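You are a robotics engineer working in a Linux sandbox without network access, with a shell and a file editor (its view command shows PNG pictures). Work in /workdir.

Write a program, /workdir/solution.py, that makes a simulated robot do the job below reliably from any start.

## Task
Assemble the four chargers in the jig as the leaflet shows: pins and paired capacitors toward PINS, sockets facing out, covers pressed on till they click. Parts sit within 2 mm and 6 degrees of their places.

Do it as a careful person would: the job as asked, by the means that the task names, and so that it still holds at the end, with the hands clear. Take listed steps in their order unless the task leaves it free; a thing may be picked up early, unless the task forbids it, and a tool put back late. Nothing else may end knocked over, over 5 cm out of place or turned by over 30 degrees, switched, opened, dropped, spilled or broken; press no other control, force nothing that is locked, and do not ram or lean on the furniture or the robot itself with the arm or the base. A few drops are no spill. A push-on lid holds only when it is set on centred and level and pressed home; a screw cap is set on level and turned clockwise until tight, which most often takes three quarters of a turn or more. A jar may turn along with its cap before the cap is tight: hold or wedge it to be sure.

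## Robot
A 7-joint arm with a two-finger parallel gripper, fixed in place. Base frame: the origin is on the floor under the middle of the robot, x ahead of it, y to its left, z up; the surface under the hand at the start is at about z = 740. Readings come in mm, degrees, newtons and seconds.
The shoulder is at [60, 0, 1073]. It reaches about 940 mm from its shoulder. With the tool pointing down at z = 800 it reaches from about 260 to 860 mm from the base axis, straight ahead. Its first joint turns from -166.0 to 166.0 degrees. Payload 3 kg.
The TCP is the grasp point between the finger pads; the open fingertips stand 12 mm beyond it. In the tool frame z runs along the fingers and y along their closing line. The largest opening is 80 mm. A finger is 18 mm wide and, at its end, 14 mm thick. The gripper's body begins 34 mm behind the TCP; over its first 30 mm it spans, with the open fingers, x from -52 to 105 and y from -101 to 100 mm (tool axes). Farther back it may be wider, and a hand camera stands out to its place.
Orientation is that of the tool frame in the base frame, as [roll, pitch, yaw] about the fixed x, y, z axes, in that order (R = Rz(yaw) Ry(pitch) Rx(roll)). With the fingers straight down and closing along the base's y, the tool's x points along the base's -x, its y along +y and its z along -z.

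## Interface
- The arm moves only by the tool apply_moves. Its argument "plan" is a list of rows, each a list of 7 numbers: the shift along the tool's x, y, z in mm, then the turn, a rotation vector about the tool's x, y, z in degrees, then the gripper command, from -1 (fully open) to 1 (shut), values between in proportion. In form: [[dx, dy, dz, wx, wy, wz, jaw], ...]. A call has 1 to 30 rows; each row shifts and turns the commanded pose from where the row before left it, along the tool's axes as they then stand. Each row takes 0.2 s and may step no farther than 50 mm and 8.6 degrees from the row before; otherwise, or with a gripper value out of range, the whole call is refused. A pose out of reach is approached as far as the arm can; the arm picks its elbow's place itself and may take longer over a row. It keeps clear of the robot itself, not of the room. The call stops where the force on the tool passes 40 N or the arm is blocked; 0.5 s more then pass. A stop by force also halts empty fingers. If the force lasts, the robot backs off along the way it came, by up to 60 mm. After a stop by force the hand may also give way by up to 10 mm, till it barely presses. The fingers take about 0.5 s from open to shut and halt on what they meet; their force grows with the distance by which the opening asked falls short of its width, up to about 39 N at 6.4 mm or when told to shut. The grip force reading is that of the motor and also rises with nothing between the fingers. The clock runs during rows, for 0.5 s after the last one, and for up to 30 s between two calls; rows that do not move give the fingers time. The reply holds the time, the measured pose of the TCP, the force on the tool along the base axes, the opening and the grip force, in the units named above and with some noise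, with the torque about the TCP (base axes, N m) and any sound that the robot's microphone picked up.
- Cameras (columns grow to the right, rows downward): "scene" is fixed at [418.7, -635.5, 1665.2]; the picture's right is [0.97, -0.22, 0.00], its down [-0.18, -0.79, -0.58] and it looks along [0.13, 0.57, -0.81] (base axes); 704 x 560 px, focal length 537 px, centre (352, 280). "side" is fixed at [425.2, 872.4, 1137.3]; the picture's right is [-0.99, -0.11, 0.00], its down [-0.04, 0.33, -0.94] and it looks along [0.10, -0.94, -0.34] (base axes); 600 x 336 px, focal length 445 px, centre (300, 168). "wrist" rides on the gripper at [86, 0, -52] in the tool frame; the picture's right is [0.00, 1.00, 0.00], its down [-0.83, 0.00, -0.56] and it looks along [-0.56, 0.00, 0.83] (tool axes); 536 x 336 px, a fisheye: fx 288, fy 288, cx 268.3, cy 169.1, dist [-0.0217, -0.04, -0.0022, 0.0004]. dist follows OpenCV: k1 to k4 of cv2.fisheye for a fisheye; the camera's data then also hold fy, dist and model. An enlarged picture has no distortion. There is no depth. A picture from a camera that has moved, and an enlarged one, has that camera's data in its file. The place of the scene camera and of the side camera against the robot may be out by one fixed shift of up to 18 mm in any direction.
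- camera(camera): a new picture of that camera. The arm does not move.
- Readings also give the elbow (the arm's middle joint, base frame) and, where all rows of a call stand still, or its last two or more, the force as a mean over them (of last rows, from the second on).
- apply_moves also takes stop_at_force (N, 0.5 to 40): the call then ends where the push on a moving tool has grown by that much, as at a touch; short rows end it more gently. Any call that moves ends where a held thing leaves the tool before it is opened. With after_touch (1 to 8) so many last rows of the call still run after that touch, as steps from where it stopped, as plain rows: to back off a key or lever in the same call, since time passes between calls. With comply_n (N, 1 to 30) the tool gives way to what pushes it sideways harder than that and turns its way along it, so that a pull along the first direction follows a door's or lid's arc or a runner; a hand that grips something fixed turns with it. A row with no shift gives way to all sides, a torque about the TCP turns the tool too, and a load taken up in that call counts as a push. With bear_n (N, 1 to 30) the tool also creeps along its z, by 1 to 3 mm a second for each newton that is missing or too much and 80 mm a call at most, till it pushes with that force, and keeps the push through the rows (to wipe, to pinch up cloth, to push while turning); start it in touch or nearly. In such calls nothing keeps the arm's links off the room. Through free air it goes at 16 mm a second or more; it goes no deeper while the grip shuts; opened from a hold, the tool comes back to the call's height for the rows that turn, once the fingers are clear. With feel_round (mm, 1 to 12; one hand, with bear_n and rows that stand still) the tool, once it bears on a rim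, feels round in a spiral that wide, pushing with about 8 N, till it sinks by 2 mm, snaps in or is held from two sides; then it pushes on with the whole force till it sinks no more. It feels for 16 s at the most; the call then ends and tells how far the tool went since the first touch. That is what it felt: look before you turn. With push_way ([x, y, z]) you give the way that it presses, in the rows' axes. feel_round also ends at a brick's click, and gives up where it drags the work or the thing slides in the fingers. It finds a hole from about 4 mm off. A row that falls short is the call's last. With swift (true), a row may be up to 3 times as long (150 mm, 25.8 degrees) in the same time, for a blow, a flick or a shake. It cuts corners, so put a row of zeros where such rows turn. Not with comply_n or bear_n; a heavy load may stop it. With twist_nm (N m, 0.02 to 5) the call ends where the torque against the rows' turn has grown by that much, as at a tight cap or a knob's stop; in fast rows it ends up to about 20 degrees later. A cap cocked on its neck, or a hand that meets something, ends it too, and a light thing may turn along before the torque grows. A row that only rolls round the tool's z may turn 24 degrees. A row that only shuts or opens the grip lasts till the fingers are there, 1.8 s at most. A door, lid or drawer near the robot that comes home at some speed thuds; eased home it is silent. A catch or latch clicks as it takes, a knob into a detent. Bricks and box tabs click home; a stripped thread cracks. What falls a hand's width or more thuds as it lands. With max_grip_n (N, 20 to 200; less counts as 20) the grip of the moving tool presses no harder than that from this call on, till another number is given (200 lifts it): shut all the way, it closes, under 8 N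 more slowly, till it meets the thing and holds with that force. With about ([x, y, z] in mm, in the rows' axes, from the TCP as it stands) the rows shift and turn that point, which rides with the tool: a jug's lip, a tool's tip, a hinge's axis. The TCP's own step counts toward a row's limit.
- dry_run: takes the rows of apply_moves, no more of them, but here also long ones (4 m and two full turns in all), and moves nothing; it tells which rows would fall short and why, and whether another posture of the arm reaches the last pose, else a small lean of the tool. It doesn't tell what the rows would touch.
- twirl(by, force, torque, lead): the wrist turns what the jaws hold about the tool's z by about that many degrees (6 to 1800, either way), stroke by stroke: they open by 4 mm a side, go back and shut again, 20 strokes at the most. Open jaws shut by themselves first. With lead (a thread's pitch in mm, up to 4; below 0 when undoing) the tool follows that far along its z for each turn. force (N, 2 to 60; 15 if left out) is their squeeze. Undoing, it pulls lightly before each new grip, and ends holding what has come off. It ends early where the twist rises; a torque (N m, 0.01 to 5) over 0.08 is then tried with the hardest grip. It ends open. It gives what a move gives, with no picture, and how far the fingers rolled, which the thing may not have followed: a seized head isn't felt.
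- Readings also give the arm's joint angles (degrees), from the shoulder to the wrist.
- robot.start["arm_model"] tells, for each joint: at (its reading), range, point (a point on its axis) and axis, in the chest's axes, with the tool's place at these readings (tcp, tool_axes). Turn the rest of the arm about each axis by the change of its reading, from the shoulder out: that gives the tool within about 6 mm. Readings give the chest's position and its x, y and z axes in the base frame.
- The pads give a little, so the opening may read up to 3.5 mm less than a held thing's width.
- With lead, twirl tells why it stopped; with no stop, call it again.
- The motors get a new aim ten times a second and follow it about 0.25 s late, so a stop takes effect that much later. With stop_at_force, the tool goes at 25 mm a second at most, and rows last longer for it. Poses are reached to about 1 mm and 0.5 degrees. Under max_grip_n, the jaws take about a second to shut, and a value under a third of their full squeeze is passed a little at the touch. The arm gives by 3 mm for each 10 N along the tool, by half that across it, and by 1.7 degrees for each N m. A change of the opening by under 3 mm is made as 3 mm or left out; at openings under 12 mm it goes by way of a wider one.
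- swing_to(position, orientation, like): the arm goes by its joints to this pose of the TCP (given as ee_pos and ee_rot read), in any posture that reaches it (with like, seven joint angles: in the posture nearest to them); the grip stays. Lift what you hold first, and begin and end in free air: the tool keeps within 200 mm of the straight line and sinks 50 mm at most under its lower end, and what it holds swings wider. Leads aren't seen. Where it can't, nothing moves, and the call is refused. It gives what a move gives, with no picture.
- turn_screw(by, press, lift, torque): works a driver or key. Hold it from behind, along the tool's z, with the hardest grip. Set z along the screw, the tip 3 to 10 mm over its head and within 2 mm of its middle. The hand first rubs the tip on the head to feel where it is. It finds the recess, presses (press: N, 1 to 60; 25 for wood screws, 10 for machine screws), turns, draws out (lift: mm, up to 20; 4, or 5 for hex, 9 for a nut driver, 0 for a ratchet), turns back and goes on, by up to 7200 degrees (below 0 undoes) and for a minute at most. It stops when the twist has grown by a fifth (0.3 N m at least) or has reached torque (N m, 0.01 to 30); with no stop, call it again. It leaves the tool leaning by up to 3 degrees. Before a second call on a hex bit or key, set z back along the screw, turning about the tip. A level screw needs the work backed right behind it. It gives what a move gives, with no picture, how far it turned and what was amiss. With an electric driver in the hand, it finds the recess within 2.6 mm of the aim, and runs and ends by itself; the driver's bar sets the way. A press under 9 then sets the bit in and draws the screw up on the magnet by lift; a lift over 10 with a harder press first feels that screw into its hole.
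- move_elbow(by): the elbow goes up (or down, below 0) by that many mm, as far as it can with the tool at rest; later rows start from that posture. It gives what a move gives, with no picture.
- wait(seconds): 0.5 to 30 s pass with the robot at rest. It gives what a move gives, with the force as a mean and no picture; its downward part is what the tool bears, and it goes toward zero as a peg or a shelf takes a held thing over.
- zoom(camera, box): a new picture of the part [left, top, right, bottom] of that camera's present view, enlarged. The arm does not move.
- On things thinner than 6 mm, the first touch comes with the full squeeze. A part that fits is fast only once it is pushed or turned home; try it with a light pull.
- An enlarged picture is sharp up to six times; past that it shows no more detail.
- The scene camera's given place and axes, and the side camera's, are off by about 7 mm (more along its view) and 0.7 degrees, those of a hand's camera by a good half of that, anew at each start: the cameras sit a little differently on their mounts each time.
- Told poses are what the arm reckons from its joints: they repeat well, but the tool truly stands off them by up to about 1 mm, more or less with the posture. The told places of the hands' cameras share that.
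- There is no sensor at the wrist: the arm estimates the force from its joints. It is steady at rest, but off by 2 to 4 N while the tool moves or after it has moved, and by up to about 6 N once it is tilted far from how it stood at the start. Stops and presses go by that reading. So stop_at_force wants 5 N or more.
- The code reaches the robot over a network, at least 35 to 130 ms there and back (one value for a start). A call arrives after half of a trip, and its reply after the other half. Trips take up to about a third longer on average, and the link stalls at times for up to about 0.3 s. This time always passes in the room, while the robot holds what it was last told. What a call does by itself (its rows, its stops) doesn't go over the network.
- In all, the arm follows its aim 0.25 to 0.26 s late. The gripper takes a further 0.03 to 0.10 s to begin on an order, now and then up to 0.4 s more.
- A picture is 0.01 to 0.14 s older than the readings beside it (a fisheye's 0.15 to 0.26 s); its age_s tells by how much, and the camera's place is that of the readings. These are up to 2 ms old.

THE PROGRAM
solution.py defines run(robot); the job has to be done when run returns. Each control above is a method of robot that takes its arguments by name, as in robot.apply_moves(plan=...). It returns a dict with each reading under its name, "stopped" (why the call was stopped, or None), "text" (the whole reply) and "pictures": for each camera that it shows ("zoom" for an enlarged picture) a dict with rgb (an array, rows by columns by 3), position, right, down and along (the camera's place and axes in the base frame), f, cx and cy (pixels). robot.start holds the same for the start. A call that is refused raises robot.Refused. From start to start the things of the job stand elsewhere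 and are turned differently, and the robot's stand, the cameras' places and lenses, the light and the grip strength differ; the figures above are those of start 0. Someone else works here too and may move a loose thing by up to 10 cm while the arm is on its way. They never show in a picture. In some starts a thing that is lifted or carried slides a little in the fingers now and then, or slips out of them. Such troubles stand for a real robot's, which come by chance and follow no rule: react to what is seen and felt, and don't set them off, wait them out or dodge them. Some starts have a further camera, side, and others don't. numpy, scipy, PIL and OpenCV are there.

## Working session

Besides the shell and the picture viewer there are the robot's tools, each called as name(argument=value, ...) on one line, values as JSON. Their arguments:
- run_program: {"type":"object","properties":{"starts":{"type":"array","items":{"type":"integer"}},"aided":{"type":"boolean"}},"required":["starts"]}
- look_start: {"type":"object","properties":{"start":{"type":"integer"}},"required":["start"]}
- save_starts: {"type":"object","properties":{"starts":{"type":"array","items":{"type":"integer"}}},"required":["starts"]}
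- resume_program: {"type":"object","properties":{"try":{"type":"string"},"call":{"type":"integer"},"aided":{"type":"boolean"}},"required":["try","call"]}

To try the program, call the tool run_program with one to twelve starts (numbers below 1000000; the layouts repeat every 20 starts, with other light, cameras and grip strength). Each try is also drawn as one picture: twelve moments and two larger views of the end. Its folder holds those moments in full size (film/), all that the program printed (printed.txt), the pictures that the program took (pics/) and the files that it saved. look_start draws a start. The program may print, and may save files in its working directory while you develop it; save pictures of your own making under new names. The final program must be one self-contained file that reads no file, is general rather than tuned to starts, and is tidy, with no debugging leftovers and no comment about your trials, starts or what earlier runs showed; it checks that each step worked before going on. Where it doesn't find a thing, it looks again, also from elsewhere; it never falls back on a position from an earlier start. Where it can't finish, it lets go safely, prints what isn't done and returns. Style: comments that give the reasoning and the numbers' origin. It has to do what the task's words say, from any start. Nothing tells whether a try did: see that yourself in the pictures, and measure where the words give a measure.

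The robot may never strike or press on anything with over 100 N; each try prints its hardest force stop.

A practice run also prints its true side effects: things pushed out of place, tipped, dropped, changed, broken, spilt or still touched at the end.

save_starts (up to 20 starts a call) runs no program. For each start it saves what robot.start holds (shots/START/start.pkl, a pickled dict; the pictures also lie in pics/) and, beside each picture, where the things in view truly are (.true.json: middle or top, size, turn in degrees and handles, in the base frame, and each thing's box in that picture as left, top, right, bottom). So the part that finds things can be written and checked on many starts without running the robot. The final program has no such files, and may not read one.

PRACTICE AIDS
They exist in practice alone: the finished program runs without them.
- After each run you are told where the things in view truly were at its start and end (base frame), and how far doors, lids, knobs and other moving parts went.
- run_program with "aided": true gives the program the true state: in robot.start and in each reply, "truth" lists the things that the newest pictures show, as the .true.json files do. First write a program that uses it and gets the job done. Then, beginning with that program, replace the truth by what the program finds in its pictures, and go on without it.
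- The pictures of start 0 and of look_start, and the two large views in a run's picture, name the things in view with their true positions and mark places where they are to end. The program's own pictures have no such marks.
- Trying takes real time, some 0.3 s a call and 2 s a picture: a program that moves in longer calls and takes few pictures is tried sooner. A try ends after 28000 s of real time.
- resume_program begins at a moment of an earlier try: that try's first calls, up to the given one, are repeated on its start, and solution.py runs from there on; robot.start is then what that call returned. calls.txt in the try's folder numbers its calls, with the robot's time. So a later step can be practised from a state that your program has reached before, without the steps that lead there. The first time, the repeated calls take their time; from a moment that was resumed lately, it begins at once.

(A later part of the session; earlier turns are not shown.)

View /workdir/pics/a.png

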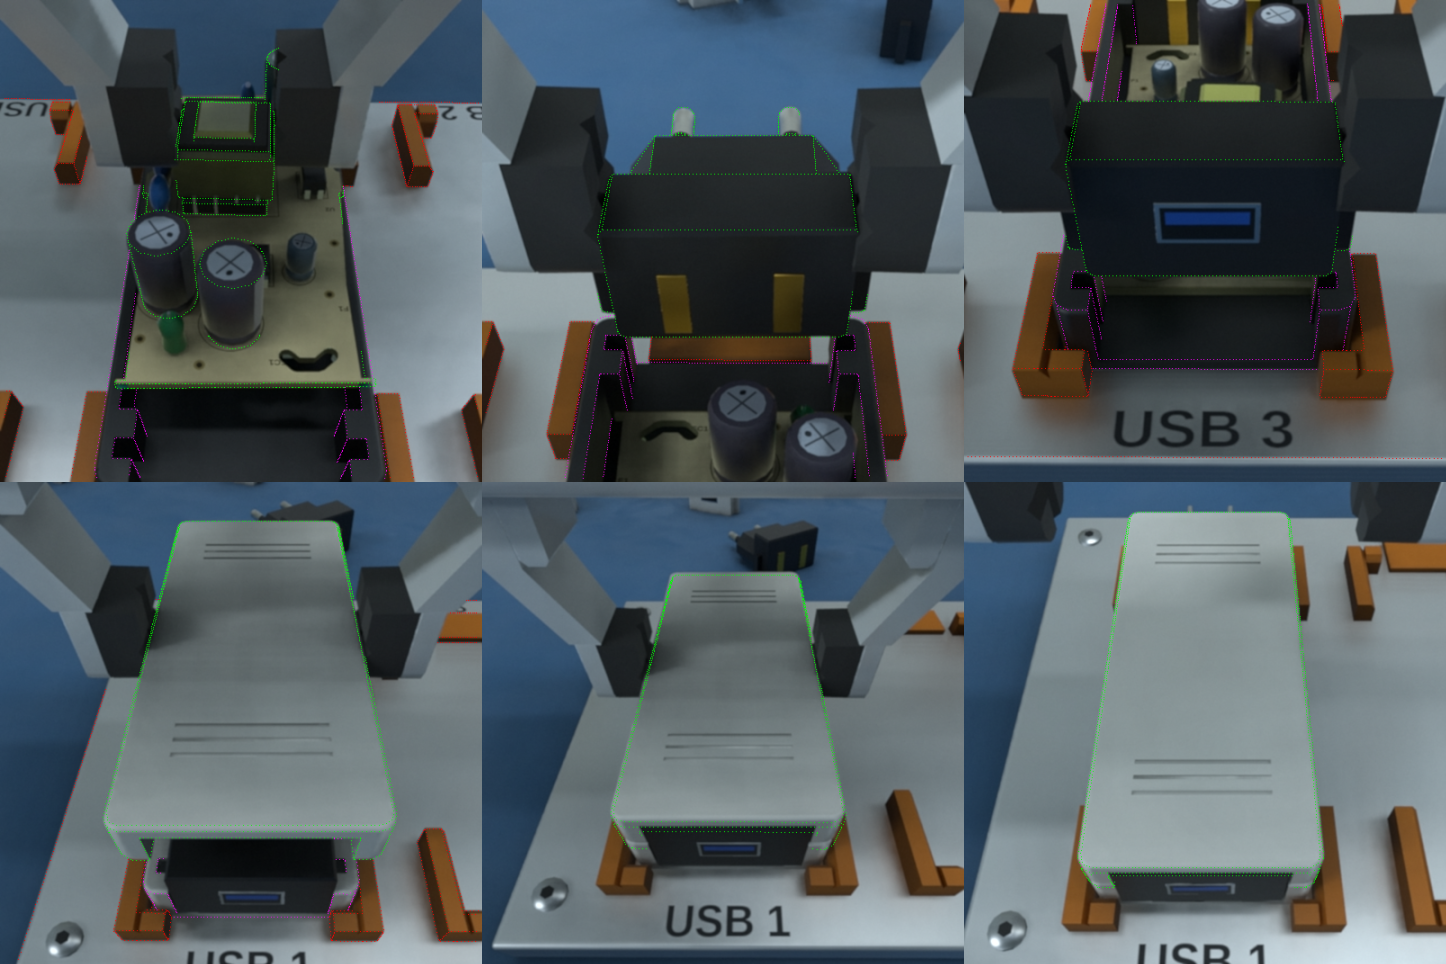

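```bash
cd /workdir/dev; ls -la; cat p1_geom.py p2_models.py
```

```text
total 104
drwxr-xr-x 3 agent agent 4096 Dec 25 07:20 .
drwxr-xr-x 7 agent agent 4096 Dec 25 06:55 ..
drwxr-xr-x 2 agent agent 4096 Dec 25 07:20 __pycache__
-rwxr-xr-x 1 agent agent  114 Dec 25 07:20 build.sh
-rw-r--r-- 1 agent agent 3139 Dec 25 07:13 dims.py
-rw-r--r-- 1 agent agent 3725 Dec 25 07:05 lib.py
-rw-r--r-- 1 agent agent  184 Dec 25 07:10 m0.npy
-rw-r--r-- 1 agent agent 1558 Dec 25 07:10 meas.py
-rw-r--r-- 1 agent agent  693 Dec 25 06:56 mont.py
-rw-r--r-- 1 agent agent  256 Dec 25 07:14 mount0.npy
-rw-r--r-- 1 agent agent 6263 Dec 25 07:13 p1_geom.py
-rw-r--r-- 1 agent agent 6662 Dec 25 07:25 p2_models.py
-rw-r--r-- 1 agent agent 8405 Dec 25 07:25 p3_fit.py
-rw-r--r-- 1 agent agent 4807 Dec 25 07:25 p4_arm.py
-rw-r--r-- 1 agent agent 1249 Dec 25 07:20 p5_calib.py
-rw-r--r-- 1 agent agent  993 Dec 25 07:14 t_jig.py
-rw-r--r-- 1 agent agent 2687 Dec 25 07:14 t_parts.py
-rw-r--r-- 1 agent agent 3068 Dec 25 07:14 t_parts2.py
-rw-r--r-- 1 agent agent 1486 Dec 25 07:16 t_stats.py
-rw-r--r-- 1 agent agent 5107 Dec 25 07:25 x1.py
"""Assembles four chargers in their jig."""
import itertools
import math

import cv2
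import numpy as np
from scipy import ndimage
from scipy.spatial import ConvexHull
from scipy.spatial.transform import Rotation


# ---------------------------------------------------------------------------
# Poses: 4 x 4 matrices, in mm and degrees
# ---------------------------------------------------------------------------

def turn(vector):
    return Rotation.from_rotvec(vector, degrees=True).as_matrix()


def turn_of(matrix):
    return Rotation.from_matrix(matrix[:3, :3]).as_rotvec(degrees=True)


def pose(place=(0, 0, 0), axes=None):
    out = np.eye(4)
    out[:3, 3] = place
    if axes is not None:
        out[:3, :3] = axes
    return out


def flat(x, y, z, yaw=0.0):
    """The pose of something that lies level."""
    return pose((x, y, z), turn((0, 0, yaw)))


def nudge(change):
    """A pose from three shifts and a rotation vector."""
    return pose(change[:3], turn(change[3:6]))


def inv(frame):
    return pose(-frame[:3, :3].T @ frame[:3, 3], frame[:3, :3].T)


def carry(frame, points):
    return np.asarray(points, float) @ frame[:3, :3].T + frame[:3, 3]


def yaw_of(frame):
    return math.degrees(math.atan2(frame[1, 0], frame[0, 0]))


def wrap(angle, period=360.0):
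    return (angle + period / 2) % period - period / 2


def unit(vectors):
    return vectors / (np.linalg.norm(vectors, axis=-1, keepdims=True) + 1e-12)


def norm(vector):
    return float(np.linalg.norm(vector))


# ---------------------------------------------------------------------------
# Shapes: every thing is a union of convex solids
# ---------------------------------------------------------------------------

# Rough RGB of each material. They only tell which way the colour steps across an edge.
BLUE, METAL, ORANGE = (55, 95, 135), (175, 185, 195), (150, 85, 30)
WHITE, BLACK, CARD = (165, 172, 175), (40, 43, 48), (160, 160, 120)
OLIVE, YELLOW, TEAL = (60, 72, 42), (200, 220, 130), (25, 95, 90)
ANY = (np.nan,) * 3


def rect(x0, x1, y0, y1, z):
    return [(x0, y0, z), (x1, y0, z), (x1, y1, z), (x0, y1, z)]


def level(outline, z):
    return [(x, y, z) for x, y in outline]


def loft(tone, *rings):
    """A convex solid through rings with the same number of corners."""
    return tone, np.array(rings, float)


def box(tone, x0, x1, y0, y1, z0, z1):
    return loft(tone, rect(x0, x1, y0, y1, z0), rect(x0, x1, y0, y1, z1))


def circle(a, b, radius):
    return [(a + radius * math.cos(t), b + radius * math.sin(t)) for t in np.arange(12) * math.pi / 6]


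def post(tone, x, y, radius, z0, z1):
    return loft(tone, level(circle(x, y, radius), z0), level(circle(x, y, radius), z1))


def rod(tone, outline, x0, x1):
    """An outline in (y, z), drawn out along x."""
    return loft(tone, *[[(x, y, z) for y, z in outline] for x in (x0, x1)])


def mirrored(solids, *axes):
    """The solids together with their mirror images in each of the axes."""
    for axis in axes:
        solids = solids + [(tone, rings * np.where(np.arange(3) == axis, -1, 1)) for tone, rings in solids]
    return solids


def moved(solids, frame):
    return [(tone, carry(frame, rings)) for tone, rings in solids]


class Shape:
    """Convex solids, with their faces for casting rays and their edges for matching pictures."""

    def __init__(self, solids):
        self.solids = solids
        self.tones = np.array([tone for tone, _ in solids], float)
        self.corners = [rings.reshape(-1, 3) for _, rings in solids]
        faces = [np.unique(ConvexHull(c).equations.round(4), axis=0) for c in self.corners]
        most = max(map(len, faces))
        self.faces = np.array([f[np.arange(most) % len(f)] for f in faces], np.float32)
        self.edges = np.concatenate([self.edges_of(rings) for _, rings in solids])
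        every = np.concatenate(self.corners)
        self.low, self.high = every.min(0), every.max(0)
        self.middle = (self.low + self.high) / 2
        self.radius = norm(self.high - self.low) / 2

    @staticmethod
    def edges_of(rings):
        around = np.stack([rings, np.roll(rings, -1, axis=1)], axis=2).reshape(-1, 2, 3)
        along = np.stack([rings[:-1], rings[1:]], axis=2).reshape(-1, 2, 3)
        return np.concatenate([around, along])

    def samples(self, spacing):
        """Points along the edges, with the edges' directions and the length each point stands for."""
        span = self.edges[:, 1] - self.edges[:, 0]
        length = np.linalg.norm(span, axis=1)
        count = np.where(length > 0.45 * spacing, np.maximum(1, np.round(length / spacing)), 0).astype(int)
        edge = np.repeat(np.arange(len(count)), count)
        share = (np.arange(len(edge)) - np.repeat(np.cumsum(count) - count, count) + 0.5) / count[edge]
        return self.edges[edge, 0] + span[edge] * share[:, None], unit(span[edge]), length[edge] / count[edge]


def cast(bodies, origin, rays):
    """First hit of each unit ray on a list of (shape, pose): distance, face normal and tone."""
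    depth = np.full(len(rays), np.inf)
    normal = np.zeros((len(rays), 3))
    tone = np.full((len(rays), 3), np.nan)
    for shape, frame in bodies:
        start = carry(inv(frame), origin)
        local = (rays @ frame[:3, :3]).astype(np.float32)
        for faces, corners, colour in zip(shape.faces, shape.corners, shape.tones):
            # Only the rays that pass the solid's bounding ball are cut with its faces.
            middle = corners.mean(0)
            reach = np.linalg.norm(corners - middle, axis=1).max()
            near = np.flatnonzero(norm(middle - start) ** 2 - (local @ (middle - start)) ** 2 < reach ** 2 + 1)
            if not len(near):
                continue
            slope = local[near] @ faces[:, :3].T
            cut = -(faces[:, :3] @ start + faces[:, 3]) / np.where(abs(slope) < 1e-9, 1e-9, slope)
            enter = np.where(slope <= -1e-9, cut, -np.inf)
            first = enter.max(1)
            hit = (first < np.where(slope > -1e-9, cut, np.inf).min(1)) & (first > 0) & (first < depth[near])
            depth[near[hit]] = first[hit]
            normal[near[hit]] = faces[enter[hit].argmax(1), :3] @ frame[:3, :3].T
            tone[near[hit]] = colour
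    return depth, normal, tone


# ---------------------------------------------------------------------------
# The parts, the jig and the hand. All sizes were measured in close pictures of the parts.
# A part's frame stands under it, with x toward PINS once it is in its place.
# ---------------------------------------------------------------------------

PLATE = 10.0                                # the jig plate's thickness
NESTS = (108.0, 36.0, -36.0, -108.0)        # y of nests 1 to 4, on a 72 mm pitch
FLOOR, RIM = 2.6, 14.0                      # heights of a shell's floor and of its walls
SLOT = 45.6                                 # the slots for a block's tabs, from a shell's middle
LIP = 4.0                                   # how far a cover's lips reach into the shell
FINGERTIP = 12.0                            # beyond the TCP


def wall_outline(inner):
    """A side wall of a shell or cover from above; the outer corners have a 3 mm radius."""
    return [(-51.9, inner), (51.9, inner), (51.1, 22.1), (49, 22.95), (-49, 22.95), (-51.1, 22.1)]


def shell_solids(tone):
    wall = loft(tone, level(wall_outline(20.4), 0.6), level(wall_outline(20.4), RIM))
    ribs = [box(tone, 38.7, 43.87, 17.35, 20.5, 1, RIM), box(tone, 47.33, 52, 17.35, 20.5, 1, RIM)]
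    return mirrored([wall] + mirrored(ribs, 0), 1) + [box(tone, -52, 52, -20.4, 20.4, 0.2, FLOOR)]


def cover_solids(tone):
    def top(inset, z):
        quarter = np.array([(52 - inset, 20), (51.1 - 0.7 * inset, 22.1 - 0.7 * inset), (49, 22.95 - inset)])
        half = np.vstack([quarter, quarter[::-1] * (-1, 1)])
        return level(np.vstack([half, -half]), z)

    side = [loft(tone, level(wall_outline(20.4), LIP), level(wall_outline(20.4), 12)),
            box(tone, -38, 38, 18.6, 20.2, 0, 12)] + mirrored([box(tone, 47.3, 52, 17.3, 20.5, LIP, 12)], 0)
    return mirrored(side, 1) + [loft(tone, top(0, 11.4), top(0, 13.3), top(0.7, 14))]


def block_solids(tone):
    """What pin and socket blocks share: a body with a tab at each end, bevelled below."""
    body = loft(tone, rect(-6.1, 6.1, -16.2, 16.2, 0), rect(-6.4, 6.4, -17, 17, 1), rect(-6.4, 6.4, -17, 17, 18),
                rect(-6.2, 6.2, -16.4, 16.4, 18.7))
    tabs = loft(tone, rect(-0.8, 0.8, -19.2, 19.2, 0), rect(-1.53, 1.53, -20.08, 20.08, 1),
                rect(-1.53, 1.53, -20.08, 20.08, 11.35))
    return [body, tabs]


def flat_pin_solids():
    return block_solids(WHITE) + mirrored([box(ANY, 6, 22.2, 5.6, 7.1, 6.9, 13)], 1)


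def round_pin_solids():
    plug = rod(BLACK, [(-17.7, 7), (-12.5, 0.1), (12.5, 0.1), (17.7, 7), (12.5, 14), (-12.5, 14)], 6.3, 24.4)
    pin = [rod(BLACK, circle(9.5, 7, 1.9), 24, 34), rod(ANY, circle(9.5, 7, 2), 34, 42.5)]
    return block_solids(BLACK) + [plug] + mirrored(pin, 1)


TRANSFORMER = flat(-7.85, -3.2, 0, -2.4)    # on the board


def board_solids():
    taper = [(-11, -18.95), (-3, -18.95), (19, -18.4), (38, -18.4), (38, 18.4), (19, 18.4), (-3, 18.95), (-11, 18.95)]
    card = [loft(CARD, level(taper, 1.6), level(taper, 2.9)), box(CARD, -38, -11, -18.95, 18.95, 1.6, 2.9)]
    ears = [box(CARD, x0, x1, -20, 20, 1.6, 2.9) for x0, x1 in ((-38, -35), (-11, -5), (37.3, 38))]
    transformer = [box(BLACK, -10, 9, -8, 8, 2.9, 5.6), box(OLIVE, -7.6, 7.6, -8.9, 8.9, 5.6, 14.4),
                   box(BLACK, -7.3, 7.3, -8.1, 8.1, 14, 16.3), box(YELLOW, -5.3, 5.3, -5.3, 5.3, 16, 17.4)]
    cans = [post(BLACK, 27.05, -1.76, 4.75, 2.9, 18.2), post(BLACK, 21.0, -12.76, 4.75, 2.9, 18.2),
            post(TEAL, -31.3, 9.77, 4.75, 2.9, 15.8)]
    return card + ears + moved(transformer, TRANSFORMER) + cans


def jig_solids():
    """The jig, from the plate's top under the middle of the row of nests."""
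    bar = rod(ORANGE, [(23.5, 0), (29, 0), (29, 6.8), (25, 6.8), (23.5, 4.8)], 32.05, 57.9)
    end = loft(ORANGE, rect(52.5, 57.9, 18.5, 26, 0), rect(52.5, 57.9, 18.5, 26, 4.8), rect(54, 57.9, 18.5, 26, 6.8))
    nest = mirrored([bar, end], 0, 1) + [box(ORANGE, 53.1, 68.85, -14.85, 14.85, 0, 2.1)]
    return [s for y in NESTS for s in moved(nest, flat(0, y, 0))] + [box(METAL, -69.5, 81.5, -159.3, 159.3, -PLATE, 0)]


def fingers(width):
    """The two fingers at this opening, in the tool frame; above its tip a finger slants outward."""
    y = width / 2
    tip = box(ANY, -10, 10, y + 0.7, y + 15, -10, FINGERTIP + 0.8)
    shank = loft(ANY, rect(-13, 13, y + 13, y + 30, -36), rect(-10, 10, y + 6, y + 16, -6))
    return Shape(mirrored([tip, shank], 1))


class Kind:
    """A kind of part: its shape, its seat in a shell's frame, and how it is held for fitting."""

    def __init__(self, name, role, solids, seat, hold, tips, width, either_way=False):
        self.name, self.role, self.shape = name, role, Shape(solids)
        self.seat, self.hold, self.tips, self.width, self.either_way = seat, hold, tips, width, either_way

    def grip(self, side):
        """The tool's pose on the part, with the camera looking along +x (side 0) or -x (side 180)."""
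        return self.hold @ hand_pose((0, 0, self.tips + FINGERTIP), side)


def hand_pose(place, heading, tilt=0.0, roll=0.0):
    """The tool pointing down, its camera looking toward heading; tilt > 0 steepens the camera's view."""
    return pose(place, turn((0, 0, heading)) @ np.diag([-1.0, 1, -1]) @ turn((0, tilt, 0)) @ turn((roll, 0, 0)))


# Boards and blocks end up between the shell's walls, so they are held by what stays above the rim:
# 14 - 2.6 = 11.4 mm over their feet, and 0.5 mm to spare.
ABOVE_RIM = RIM - FLOOR + 0.5
MIDDLE = np.eye(4)
SHELLS = {c: Kind(c + " shell", "shell", shell_solids(t), MIDDLE, MIDDLE, 3.0, 46, True)
          for c, t in (("white", WHITE), ("black", BLACK))}
COVERS = {c: Kind(c + " cover", "cover", cover_solids(t), flat(0, 0, RIM - LIP), MIDDLE, LIP + 1.5, 46, True)
          for c, t in (("white", WHITE), ("black", BLACK))}
SOCKETS = {c: Kind(c + " socket block", "socket", block_solids(t), flat(-SLOT, 0, FLOOR), MIDDLE, ABOVE_RIM, 34)
           for c, t in (("white", WHITE), ("black", BLACK))}
PINS = {c: Kind(n + " pin block", "pins", s, flat(SLOT, 0, FLOOR), MIDDLE, ABOVE_RIM, 34)
        for c, n, s in (("white", "flat", flat_pin_solids()), ("black", "round", round_pin_solids()))}
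BOARD = Kind("board", "board", board_solids(), flat(0, 0, FLOOR), flat(-7.85, -3.2, 0), ABOVE_RIM, 17.5)
BOARDS = {"white": BOARD, "black": BOARD}
JIG = Shape(jig_solids())

# The leaflet: white chargers with flat pins in nests 1 and 2, black ones with round pins in 3 and 4;
# steps 2 to 6 put in all shells, then all boards, pin blocks, socket blocks and covers.
COLOURS = ("white", "white", "black", "black")
STEPS = (SHELLS, BOARDS, PINS, SOCKETS, COVERS)
```

```bash
cd /workdir/dev; cat p3_fit.py p4_arm.py p5_calib.py
```

```text
# ---------------------------------------------------------------------------
# Pictures, and fitting a shape's edges to them
# ---------------------------------------------------------------------------

class View:
    """An enlarged (so undistorted) picture with the pose of its camera."""

    def __init__(self, picture, mount=np.eye(4)):
        self.rgb = np.ascontiguousarray(picture["rgb"])
        self.f = picture["f"]
        self.centre = np.array([picture["cx"], picture["cy"]]) - 0.5      # as an array index
        u, _, v = np.linalg.svd(np.column_stack([picture[k] for k in ("right", "down", "along")]))
        self.told = pose(picture["position"], u @ v)
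        self.frame = self.told @ mount
        self.soft = cv2.GaussianBlur(self.rgb.astype(np.float32), (0, 0), 0.8)

    @property
    def place(self):
        return self.frame[:3, 3]

    def project(self, points):
        local = carry(inv(self.frame), points)
        return self.centre + self.f * local[..., :2] / np.maximum(local[..., 2:], 1e-3)

    def rays(self, pixels):
        xy = (np.asarray(pixels, float) - self.centre) / self.f
        return unit(np.concatenate([xy, np.ones_like(xy[..., :1])], axis=-1) @ self.frame[:3, :3].T)

    def on_level(self, pixels, z):
        rays = self.rays(pixels)
        return self.place + rays * (z - self.place[2]) / np.minimum(rays[..., 2:], -1e-3)

    def holds(self, pixels, margin=2):
        size = np.array(self.rgb.shape[1::-1])
        return ((pixels > margin) & (pixels < size - 1 - margin)).all(axis=-1)

    def pick(self, image, pixels):
        """The image's values at a two-dimensional array of pixels."""
        return cv2.remap(image, pixels.astype(np.float32), None, cv2.INTER_LINEAR, borderMode=cv2.BORDER_REPLICATE)

    def grain(self, point):
        """Millimetres to a pixel at this point."""
        return carry(inv(self.frame), point)[2] / self.f


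def visible_edges(view, shape, frame, others, ground, spacing):
    """The shape's edge points that this view should show, as indices into shape.samples(spacing).

    Rays just left and right of a point tell whether it is hidden, and whether depth, slope or
    material changes there at all. Also gives the direction across each edge and the colour step.
    """
    points, along, _ = shape.samples(spacing)
    points, along = carry(frame, points), along @ frame[:3, :3].T
    index = np.flatnonzero(view.holds(view.project(points), 4))
    sight = points[index] - view.place
    distance = np.linalg.norm(sight, axis=1)
    across = np.cross(along[index], sight / distance[:, None])
    oblique = np.linalg.norm(across, axis=1) > 0.3
    across = unit(across)
    bodies = [(shape, frame)] + list(others)
    (d0, n0, t0), (d1, n1, t1) = [cast(bodies, view.place, unit(sight + s * across)) for s in (-0.08, 0.08)]
    t0[np.isinf(d0)], t1[np.isinf(d1)] = ground, ground
    d0, d1 = np.minimum(d0, 1e4), np.minimum(d1, 1e4)
    step = np.nan_to_num(t1 - t0)
    coloured = np.linalg.norm(step, axis=1) > 45
    real = coloured | (abs(d0 - d1) > 1.5) | ((n0 * n1).sum(1) < 0.8)
    keep = oblique & real & (abs(np.minimum(d0, d1) - distance) < 0.6)
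    return index[keep], across[keep], (unit(step) * coloured[:, None])[keep]


class Edges:
    """For each visible edge point of a shape, the strongest colour steps found across it."""

    def __init__(self, view, shape, frame, others, ground, reach):
        self.view = view
        self.grain = grain = view.grain(carry(frame, shape.middle))
        self.spacing = max(1.5, 7 * grain)
        self.index, self.across, step = visible_edges(view, shape, frame, others, ground, self.spacing)
        points, along, length = [a[self.index] for a in shape.samples(self.spacing)]
        self.points = carry(frame, points)
        self.offset, self.strength = np.zeros((2, len(points), 4))
        if not len(points):
            return
        pace = 0.7 * grain
        offsets = np.arange(-int(reach / pace) - 3, int(reach / pace) + 4) * pace
        line = self.points[:, None] + offsets[:, None] * self.across[:, None]
        sideways = (along @ frame[:3, :3].T * length[:, None])[:, None]
        profile = np.mean([view.pick(view.soft, view.project(line + s * sideways))
                           for s in (-0.36, -0.18, 0, 0.18, 0.36)], axis=0)
        slope = np.gradient(profile, axis=1) / 0.7
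        signed = np.maximum(0, np.einsum("nkc,nc->nk", slope, step))
        rise = np.where(step.any(1)[:, None], signed, np.linalg.norm(slope, axis=2))
        before, here, after = rise[:, :-2], rise[:, 1:-1], rise[:, 2:]
        # Steps between dark faces are small, so each is weighed against the brightness around it.
        peaks = np.where((here > before) & (here >= after), here, 0) * 8 / np.sqrt(profile[:, 1:-1].mean(2) + 4)
        exact = offsets[1:-1] + pace * (after - before) / (2 * np.maximum(2 * here - before - after, 1e-6))
        best = np.argsort(-peaks, axis=1)[:, :4]
        height = np.take_along_axis(peaks, best, 1)
        self.offset = np.where(height > 0, np.take_along_axis(exact, best, 1), 0)
        # Steps under about 4 levels a pixel may be grain or soft shadow; faint neighbours of a strong
        # step count for less.
        self.strength = height ** 2 / (height ** 2 + 16) * np.sqrt(height / (height[:, :1] + 1e-6))

    def slopes(self, frame):
        """How far each point moves across its edge for each of the six changes of nudge() to frame."""
        arm = np.cross(self.points - frame[:3, 3], self.across) * math.pi / 180
        return np.hstack([self.across @ frame[:3, :3], arm @ frame[:3, :3]])


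SCATTER = np.random.default_rng(0).normal(size=(1500, 6))


def agreement(miss, strength, width):
    return strength * np.exp(-0.5 * (miss / width) ** 2)


def settle(slopes, offset, strength, change, prior, spread, widths):
    """Least squares on the nearest steps, with an ever narrower tolerance and a pull to the prior."""
    rows = np.arange(len(slopes))
    for width in widths:
        score = agreement(offset - (slopes @ change)[:, None], strength, width)
        nearest = score.argmax(1)
        # Neighbouring points share their errors, so each counts as if it were 0.5 mm off.
        weight = score[rows, nearest] / 0.5 ** 2
        normal = slopes.T @ (slopes * weight[:, None]) + np.diag(1 / spread ** 2)
        change = np.linalg.solve(normal, slopes.T @ (weight * offset[rows, nearest]) + prior / spread ** 2)
    return change


def fit(views, shape, frame, spread, others=(), ground=ANY):
    """The pose near frame at which the shape's edges lie best on the pictures' edges.

    spread: how far off frame may be, along and about its own axes. Returns the pose and the share
    of the expected edge points that were found there.
    """
    spread = np.array(spread, float)
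    first, support = frame, 0.0
    lever = np.r_[1, 1, 1, np.full(3, math.radians(1) * shape.radius * 0.7)]
    for stage in range(3):
        reach = min(7.0, 1.0 + 1.6 * norm(spread * lever)) if stage == 0 else 1.3
        found = [Edges(view, shape, frame, others, ground, reach) for view in views]
        slopes = np.concatenate([e.slopes(frame) for e in found])
        if len(slopes) < 12:
            return frame, 0.0
        offset = np.concatenate([e.offset for e in found])
        strength = np.concatenate([e.strength for e in found])
        fine = max(0.15, 0.8 * min(e.grain for e in found))
        back = inv(frame) @ first
        prior = np.r_[back[:3, 3], turn_of(back)]
        starts, width = np.zeros((1, 6)), 2.5 * fine
        if stage == 0:
            # Many starts keep the fit off the wrong one of two parallel edges.
            width = max(width, 0.3 * (spread * lever).max())
            some = slice(None, None, 1 + len(slopes) // 250)
            miss = offset[some][None] - (SCATTER * spread @ slopes[some].T)[..., None]
            ranks = np.argsort(-agreement(miss, strength[some], width).max(2).sum(1))
            starts = np.vstack([starts, SCATTER[ranks[:10]] * spread])
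        ends = [settle(slopes, offset, strength, s, prior, spread, np.geomspace(width, fine, 8)) for s in starts]
        scores = [agreement(offset - (slopes @ e)[:, None], strength, 2 * fine).max(1).mean() for e in ends]
        change, support = ends[int(np.argmax(scores))], max(scores)
        frame = frame @ nudge(change)
    return frame, float(support)


# ---------------------------------------------------------------------------
# The arm
# ---------------------------------------------------------------------------

class Trouble(Exception):
    """A step went wrong."""


def told_pose(reply):
    return pose(reply["ee_pos"], Rotation.from_euler("xyz", reply["ee_rot"], degrees=True).as_matrix())


def raised(frame, by):
    return flat(0, 0, by) @ frame


class Arm:
    """Moves the tool through poses in the base frame, and takes pictures with its camera."""

    def __init__(self, robot):
        self.robot = robot
        self.reply = robot.start
        self.tool = told_pose(self.reply)       # as measured
        self.aim = self.tool                    # as commanded
        self.opening = 80.0
        self.lens = robot.start["pictures"]["wrist"]
        axes = np.column_stack([self.lens[k] for k in ("right", "down", "along")])
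        self.eye = inv(self.tool) @ pose(self.lens["position"], axes)
        self.mount = np.eye(4)                  # the camera's true pose against its told one
        self.shoulder = np.add(robot.start["chest position"], robot.start["arm_model"]["point"][1])
        self.sounds = []

    @property
    def width(self):
        return self.reply["width"]

    def bearing(self, place):
        return math.degrees(math.atan2(place[1] - self.shoulder[1], place[0] - self.shoulder[0]))

    def split(self, frame):
        """A tool pose as place, lean (a level rotation vector) and heading.

        The last joint lets the heading run from 119 degrees right of the arm's bearing to 209 left
        of it. Counting it within that range makes every turn go the way that the joint allows.
        """
        axis = np.cross((0, 0, -1), frame[:3, 2])
        lean = unit(axis) * math.degrees(math.atan2(norm(axis), -frame[2, 2]))
        heading = yaw_of(turn(-lean) @ frame[:3, :3]) + 180
        middle = self.bearing(frame[:3, 3]) + 45
        return np.r_[frame[:3, 3], lean, middle + wrap(heading - middle)]

    def path(self, start, end, step):
        a, b = self.split(start), self.split(end)
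        count = max(1, math.ceil(max(norm(b[:3] - a[:3]) / step, norm(b[3:] - a[3:] * 1) / 7.5)))
        between = [a + (b - a) * k / count for k in range(1, count + 1)]
        return [pose(v[:3], turn(v[3:6]) @ hand_pose(v[:3], v[6])[:3, :3]) for v in between]

    def note(self, reply):
        self.reply, self.tool = reply, told_pose(reply)
        self.sounds += [line for line in reply["text"].splitlines() if line.startswith(("sound", "heard"))]

    def move(self, *targets, step=40.0, opening=None, rest=0, **options):
        """Goes through the targets and stays for rest rows. Tells whether it got there unstopped."""
        if opening is not None:
            self.opening = opening
        poses = [self.aim]
        for target in targets:
            poses += self.path(poses[-1], target, step)
        poses += [poses[-1]] * rest
        steps = [inv(a) @ b for a, b in zip(poses, poses[1:])]
        rows = [[float(v) for v in (*s[:3, 3], *turn_of(s), 1 - self.opening / 40)] for s in steps]
        for first in range(0, len(rows), 30):
            self.note(self.robot.apply_moves(plan=rows[first:first + 30], **options))
            self.aim = poses[min(first + 30, len(rows))]
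            if self.reply["stopped"] or "out of reach" in self.reply["text"]:
                self.aim = self.tool
                return False
        return True

    def set_opening(self, opening):
        self.move(opening=opening, rest=3)

    def fisheye(self, points):
        """Where points fall in the hand camera's plain picture."""
        local = carry(inv(self.tool @ self.eye @ self.mount), points)
        angle = np.arctan2(np.linalg.norm(local[:, :2], axis=1), local[:, 2])
        bent = angle * (1 + sum(k * angle ** (2 * n + 2) for n, k in enumerate(self.lens["dist"])))
        return (self.lens["cx"], self.lens["cy"]) + unit(local[:, :2]) * bent[:, None] * self.lens["f"]

    def look(self, points):
        """An enlarged picture of the part of the hand camera's view that holds these points."""
        pixels = self.fisheye(np.asarray(points, float))
        size = np.array(self.lens["rgb"].shape[1::-1])
        low = np.clip(pixels.min(0), 0, size - 60)
        high = np.clip(pixels.max(0), low + 60, size)
        reply = self.robot.zoom(camera="wrist", box=[int(v) for v in (*low, *high)])
        return View(reply["pictures"]["zoom"], self.mount)

    def own_fingers(self):
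        """The fingers as something that hides edges."""
        return fingers(self.width), self.tool


def box_round(shape, frame, margin):
    low, high = shape.low - (margin, margin, 0), shape.high + (margin, margin, 0)
    return carry(frame, list(itertools.product(*zip(low, high))))


def calibrate(views, fingers_seen, jig):
    """Finds the jig's pose and the camera's seat on its mount from views of the jig from all round."""
    mount = inv(views[0].told) @ views[0].frame
    for reach in (6.0, 4.0, 2.0, 1.2, 1.2):
        found = [Edges(view, JIG, jig, [hand], BLUE, reach) for view, hand in zip(views, fingers_seen)]
        # Unknowns: the jig, the mount, and a small shift per view for the arm's own error.
        slopes = [np.hstack([e.slopes(jig), -e.slopes(e.view.frame)]
                            + [e.slopes(jig)[:, [0, 1, 5]] * (e is other) for other in found]) for e in found]
        spread = np.r_[5, 5, 5, 0.01, 0.01, 2, 4, 4, 4, 0.5, 0.5, 0.5, np.tile((0.1, 0.1, 0.04), len(views))]
        prior = np.zeros(len(spread))
        prior[6:12] = -np.r_[mount[:3, 3], turn_of(mount)]
        change = settle(np.concatenate(slopes), np.concatenate([e.offset for e in found]),
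                        np.concatenate([e.strength for e in found]), np.zeros(len(spread)), prior, spread,
                        np.geomspace(reach / 2, reach / 5, 6))
        jig, mount = jig @ nudge(change[:6]), mount @ nudge(change[6:12])
        for view in views:
            view.frame = view.told @ mount
    return jig, mount
```

```bash
cd /workdir/dev; cat x1.py; cat build.sh mont.py t_stats.py; sed -n 1,60p dims.py
```

```text
import pickle,sys
sys.path.insert(0,'/workdir/dev')
from dims import draw
N=[0]
def show(tag,view,*bodies,others=()):
    im=None
    for k,(sh,fr) in enumerate(bodies):
        im=draw(view,sh,fr,[b for j,b in enumerate(bodies) if j!=k]+list(others),im=im,col=[(0,255,0),(0,0,255),(255,0,255)][k%3])
    N[0]+=1; cv2.imwrite(f'd{N[0]:03d}_{tag}.png',im[::-1,::-1])
def f6(F): return np.r_[F[:3,3],turn_of(F)].round(2).tolist()
def run(robot):
    np.set_printoptions(suppress=True,precision=2)
    a=Arm(robot); truth=robot.start['truth']
    jig=flat(600,-69,750,0); views=[]; hands=[]
    for h,t in ((0,25),(-80,0),(0,-10),(90,0),(180,0)):
        T=hand_pose((0,0,0),h,t); T[:3,3]=jig[:3,3]-(T@a.eye)[:3,3]-(T@a.eye)[:3,2]*200
        a.move(T,rest=2); views.append(a.look(carry(jig,[(x,y,0) for x in(-70,80) for y in (-80,80)]))); hands.append(a.own_fingers())
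    jig,a.mount=calibrate(views,hands,jig); print('jig',f6(jig),'mount',f6(a.mount))
    a.move(hand_pose(jig[:3,3]+(0,0,40),0),opening=0)
    a.move(hand_pose(jig[:3,3]+(0,0,18),0),rest=2); print(a.tool[:3,3],a.reply['force'],a.width)
    a.move(raised(a.aim,60))
    table=jig[2,3]-PLATE
    PL={0:[],1:[],2:[],3:[]}
    def do(kind,guess,side,nest):
        print('==',kind.name); placed=PL[nest]
        guess=guess.copy(); guess[2,3]=table
        G=guess@kind.grip(side); up=G.copy(); up[2,3]=table+75
        a.move(up,opening=kind.width+16,rest=2)
        v=a.look(box_round(kind.shape,guess,10))
        P,s=fit([v],kind.shape,guess,(2,2,1,.01,.01,2),[a.own_fingers()],BLUE); print('part',f6(P),s); show('part',v,(kind.shape,P),others=[a.own_fingers()])
        G=P@kind.grip(side)
        a.move(raised(G,12),G,step=10,rest=1); print('at grip',f6(inv(G)@a.tool),a.reply['force'])
        a.set_opening(0); print('gripped',a.width,a.reply['finger_force'],a.reply['force'],f6(inv(G)@a.tool))
        held=inv(kind.grip(side))
        shell=placed[0][1] if placed else jig@flat(0,NESTS[nest],0)
        T=shell@kind.seat@kind.grip(side)
        depth={'shell':6.8,'cover':4+7,'board':RIM-FLOOR-1.6}.get(kind.role,RIM-FLOOR)
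        u1=G.copy(); u1[2,3]=table+75; u2=T.copy(); u2[2,3]=table+75
        a.move(u1,u2,raised(T,depth+7),step=30,rest=2); print('hover',a.width,a.reply['force'])
        v=a.look(np.r_[box_round(kind.shape,a.tool@held,6),box_round(kind.shape,shell@kind.seat,10)])
        oth=[a.own_fingers(),(JIG,jig)]+placed
        H,s=fit([v],kind.shape,a.tool@held,(1,.6,1,.5,1.5,1),oth); print('held',f6(inv(a.tool@held)@H),s)
        held=inv(a.tool)@H
        J,s=fit([v],JIG,jig,(1,1,1,.01,.01,.3),[a.own_fingers(),(kind.shape,H)]+placed,BLUE); print('jig',f6(inv(jig)@J),s)
        if placed:
            S,s=fit([v],placed[0][0],J@inv(jig)@shell,(.5,.5,.2,.01,.01,.4),[a.own_fingers(),(kind.shape,H),(JIG,J)]+placed[1:]); print('shell',f6(inv(J@flat(0,NESTS[nest],0))@S),s)
            placed[0]=(placed[0][0],jig@inv(J)@S)
            show('hover',v,(kind.shape,H),(JIG,J),(placed[0][0],S),others=[a.own_fingers()]+placed[1:])
        else:
            S=J@flat(0,NESTS[nest],0); show('hover',v,(kind.shape,H),(JIG,J),others=[a.own_fingers()])
        T=S@kind.seat@inv(held)
        bias=np.zeros(6)
        def aimat(z): 
            G=raised(T,z); return pose(G[:3,3]+bias[:3],turn(bias[3:])@G[:3,:3])
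        for z in (depth+5.5,depth+4,depth+2.5,depth+1):
            a.move(aimat(z),rest=1); G=raised(T,z); e=np.r_[G[:3,3]-a.tool[:3,3],turn_of(G@inv(a.tool))]; print('  servo',e,bias)
            bias+=e*(1,1,0,0,0,1)*0.9
        for z in (depth-2,depth-4,-1.2) if kind.role!='cover' else (6,3,1,-1,-3,-5,-7,-9):
            ok=a.move(aimat(z),step=1.5,rest=2); print('  z',round(z,1),f6(inv(T)@a.tool),a.reply['force'],a.reply['wrist_torque'],a.width,a.reply['stopped'],[l for l in a.reply['text'].split('\n') if 'click' in l or 'sound' in l])
            if a.tool[2,3]-a.aim[2,3]>1.2 and z>0 and kind.role!='cover':
                a.move(a.aim,rest=2,bear_n=10,feel_round=3); print(a.reply['text'].split('chest')[0],a.reply['stopped']); print('  felt',f6(inv(T)@a.tool)); a.aim=a.tool; break
            if not ok: break
        v=a.look(box_round(kind.shape,S@kind.seat,12)); show('in',v,(kind.shape,S@kind.seat),others=[a.own_fingers()]+placed)
        a.move(raised(a.tool,-.3)); a.set_opening(kind.width+7)
        a.move(raised(a.aim,45),step=15,rest=2)
        v=a.look(box_round(kind.shape,S@kind.seat,12))
        Q,s=fit([v],kind.shape,S@kind.seat,(1,1,1,1,1,1),[a.own_fingers(),(JIG,J)]+placed); print('after',f6(inv(S@kind.seat)@Q),s)
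        show('after',v,(kind.shape,Q),others=[a.own_fingers(),(JIG,J)]+placed)
        placed.append((kind.shape,jig@inv(J)@Q))
    do(SHELLS['white'],flat(453,61,0,-14),0,0)
    do(SHELLS['black'],flat(749,193,0,94),0,2)
    do(BOARD,flat(599,222,0,106),0,0)
    do(BOARD,flat(534,313,0,169),180,2)
    do(PINS['white'],flat(683,130,0,186),180,0)
    do(PINS['black'],flat(735.5,-212,0,-86),0,2)
    do(SOCKETS['black'],flat(400,-214,0,-41+180),180,0)
    do(SOCKETS['black'],flat(807,-158,0,78),0,2)
    do(COVERS['white'],flat(597,-283,0,-17.5),0,0)
#!/bin/bash
# usage: build.sh parts... ; concatenates into solution.py
cd /workdir/dev; cat "$@" > ../solution.py
import sys,cv2,numpy as np
def mont(ims,cols,out,scale=1):
    ims=[cv2.imread(i) if isinstance(i,str) else i for i in ims]
    if scale!=1: ims=[cv2.resize(i,None,fx=scale,fy=scale,interpolation=cv2.INTER_AREA if scale<1 else cv2.INTER_CUBIC) for i in ims]
    h=max(i.shape[0] for i in ims); w=max(i.shape[1] for i in ims)
    rows=(len(ims)+cols-1)//cols
    M=np.zeros((rows*h,cols*w,3),np.uint8)
    for k,i in enumerate(ims):
        if i.ndim==2: i=cv2.cvtColor(i,cv2.COLOR_GRAY2BGR)
        M[k//cols*h:k//cols*h+i.shape[0],k%cols*w:k%cols*w+i.shape[1]]=i
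    cv2.imwrite(out,M)
if __name__=='__main__':
    mont(sys.argv[3:],int(sys.argv[1]),'/workdir/pics/a.png',float(sys.argv[2]))
from dims import *
import glob
def truth(i):
    T={}
    for f in glob.glob(f'/workdir/shots/{i}/pics/*.true.json'):
        for t in json.load(open(f))['things']: T[(t['name'],tuple(t['centre']))]=t
    return list(T.values())
def stretch(p,z):
    d=p-207*z-np.array([60,0,1073]); a=d@z; b=math.sqrt(max(0,d@d-a*a)); return math.hypot(a,b-88)
if __name__=='__main__':
  for i in range(20):
    T=truth(i); out=[]
    pts=[]
    for t in T:
        w,l=t['size'][:2]; s=np.linspace(-.5,.5,25)
        o=np.r_[np.c_[s*w,s*0+l/2],np.c_[s*w,s*0-l/2],np.c_[s*0+w/2,s*l],np.c_[s*0-w/2,s*l]]
        pts.append(carry(flat(*t['centre'],t['yaw']),np.c_[o,o[:,0]*0])[:,:2])
    gap=min(np.linalg.norm(a[:,None]-b[None],axis=2).min() for a,b in itertools.combinations(pts,2))
    for t in T:
        F=flat(*t['centre'],t['yaw']+90); off={'fla':-8,'rou':-18.5,'cha':-8}.get(t['name'][:3],0)
        p=carry(F,[off,0,0]); p[2]=764 if 'shell' not in t['name'] else 755
        az=math.degrees(math.atan2(p[1],p[0]-60)); rel=wrap(t['yaw']+90-az,180)
        def need(h):
            for l in range(0,60):
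                z=np.array([math.sin(math.radians(l))*math.cos(math.radians(h)),math.sin(math.radians(l))*math.sin(math.radians(h)),-math.cos(math.radians(l))])
                if stretch(p,z)<=708: return l
            return 99
        if need(az)>0: out.append(f"{t['name'][:9]} rel{rel:.0f} rad{need(az)} std{need(az+rel)} alt{need(az+wrap(rel+90,180))}")
    print(i,'gap %.0f'%gap,out)
import sys; sys.path.insert(0,'/workdir/dev')
exec(open('/workdir/dev/p1_geom.py').read()); exec(open('/workdir/dev/p3_fit.py').read())
import pickle, json
from mont import mont
def draw(view,shape,frame,others=(),ground=ANY,im=None,col=(0,255,0),up=1):
    if im is None: im=cv2.resize(view.rgb[...,::-1].copy(),None,fx=up,fy=up,interpolation=cv2.INTER_CUBIC)
    sp=max(.5,3*view.grain(carry(frame,shape.middle)))
    i,_,_=visible_edges(view,shape,frame,others,ground,sp)
    for u,v in (view.project(carry(frame,shape.samples(sp)[0][i]))+.5)*up-.5: im[int(round(v)),int(round(u))]=col
    return im
def fitdims(make,D,free,views,frame,ground,mount=None,iters=8,zfree=False,reach0=2.0,pervw=0.3):
    D=dict(D); frames=[frame.copy() for v in views]
    for it in range(iters):
        sh=Shape(make(**D)); reach=max(0.8,reach0*0.7**it); rows=[];O=[];W=[]
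        nv=len(views); nf=len(free); n=nf+6+6+3*nv
        for k,v in enumerate(views):
            e=Edges(v,sh,frames[k],(),ground,reach)
            J=np.zeros((len(e.index),n))
            # point = edge param; numeric jacobian with fixed sampling
            span=sh.edges[:,1]-sh.edges[:,0]; L=np.linalg.norm(span,axis=1)
            cnt=np.where(L>0.45*e.spacing,np.maximum(1,np.round(L/e.spacing)),0).astype(int)
            ed=np.repeat(np.arange(len(cnt)),cnt); t=(np.arange(len(ed))-np.repeat(np.cumsum(cnt)-cnt,cnt)+.5)/cnt[ed]
            ed,t=ed[e.index],t[e.index,None]
            for j,name in enumerate(free):
                E2=np.concatenate([Shape.edges_of(r) for _,r in make(**{**D,name:D[name]+.01})])-sh.edges
                dP=(E2[ed,0]*(1-t)+E2[ed,1]*t)/.01@frame[:3,:3].T
                J[:,j]=(dP*e.across).sum(1)
            s=e.slopes(frames[k]); J[:,nf:nf+6]=s; J[:,nf+6:nf+12]=-e.slopes(v.frame)
            J[:,nf+12+3*k:nf+15+3*k]=s[:,[0,1,5]]
            rows.append(J);O.append(e.offset);W.append(e.strength)
        J=np.concatenate(rows);O=np.concatenate(O);W=np.concatenate(W)
        sp=np.r_[np.full(nf,1.),3,3,3 if zfree else 1e-4,1e-4,1e-4,3,(np.r_[3,3,3,.5,.5,.5] if mount is not None else np.full(6,1e-4)),np.tile([pervw,pervw,pervw/3],nv)]
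        ch=settle(J,O,W,np.zeros(n),np.zeros(n),sp,np.geomspace(reach/2,max(.15,reach/5),6))
        for j,name in enumerate(free): D[name]+=ch[j]
        frame=frame@nudge(ch[nf:nf+6])
        for k in range(nv): 
            frames[k]=frames[k]@nudge(ch[nf:nf+6])@flat(ch[nf+12+3*k],ch[nf+13+3*k],0,ch[nf+14+3*k])
        if mount is not None:
            mount=mount@nudge(ch[nf+6:nf+12])
            for v in views: v.frame=v.told@mount
    print({k:round(float(D[k]),2) for k in free})
    print('pose',frame[:3,3].round(2),round(yaw_of(frame),2),'support',agreement(O-(J@ch)[:,None],W,.3).max(1).mean().round(2))
    print('per view',[tuple((inv(frame)@f)[:2,3].round(1).tolist()) for f in frames])
    if mount is not None: print('mount',mount[:3,3].round(2),turn_of(mount).round(2))
    return D,frames,mount
def loadpic(run,n):
    p=json.load(open(f'/workdir/runs/{run}/pics/{n:03d}_zoom.json')); p['rgb']=cv2.imread(f'/workdir/runs/{run}/pics/{n:03d}_zoom.png')[...,::-1]; return p
```

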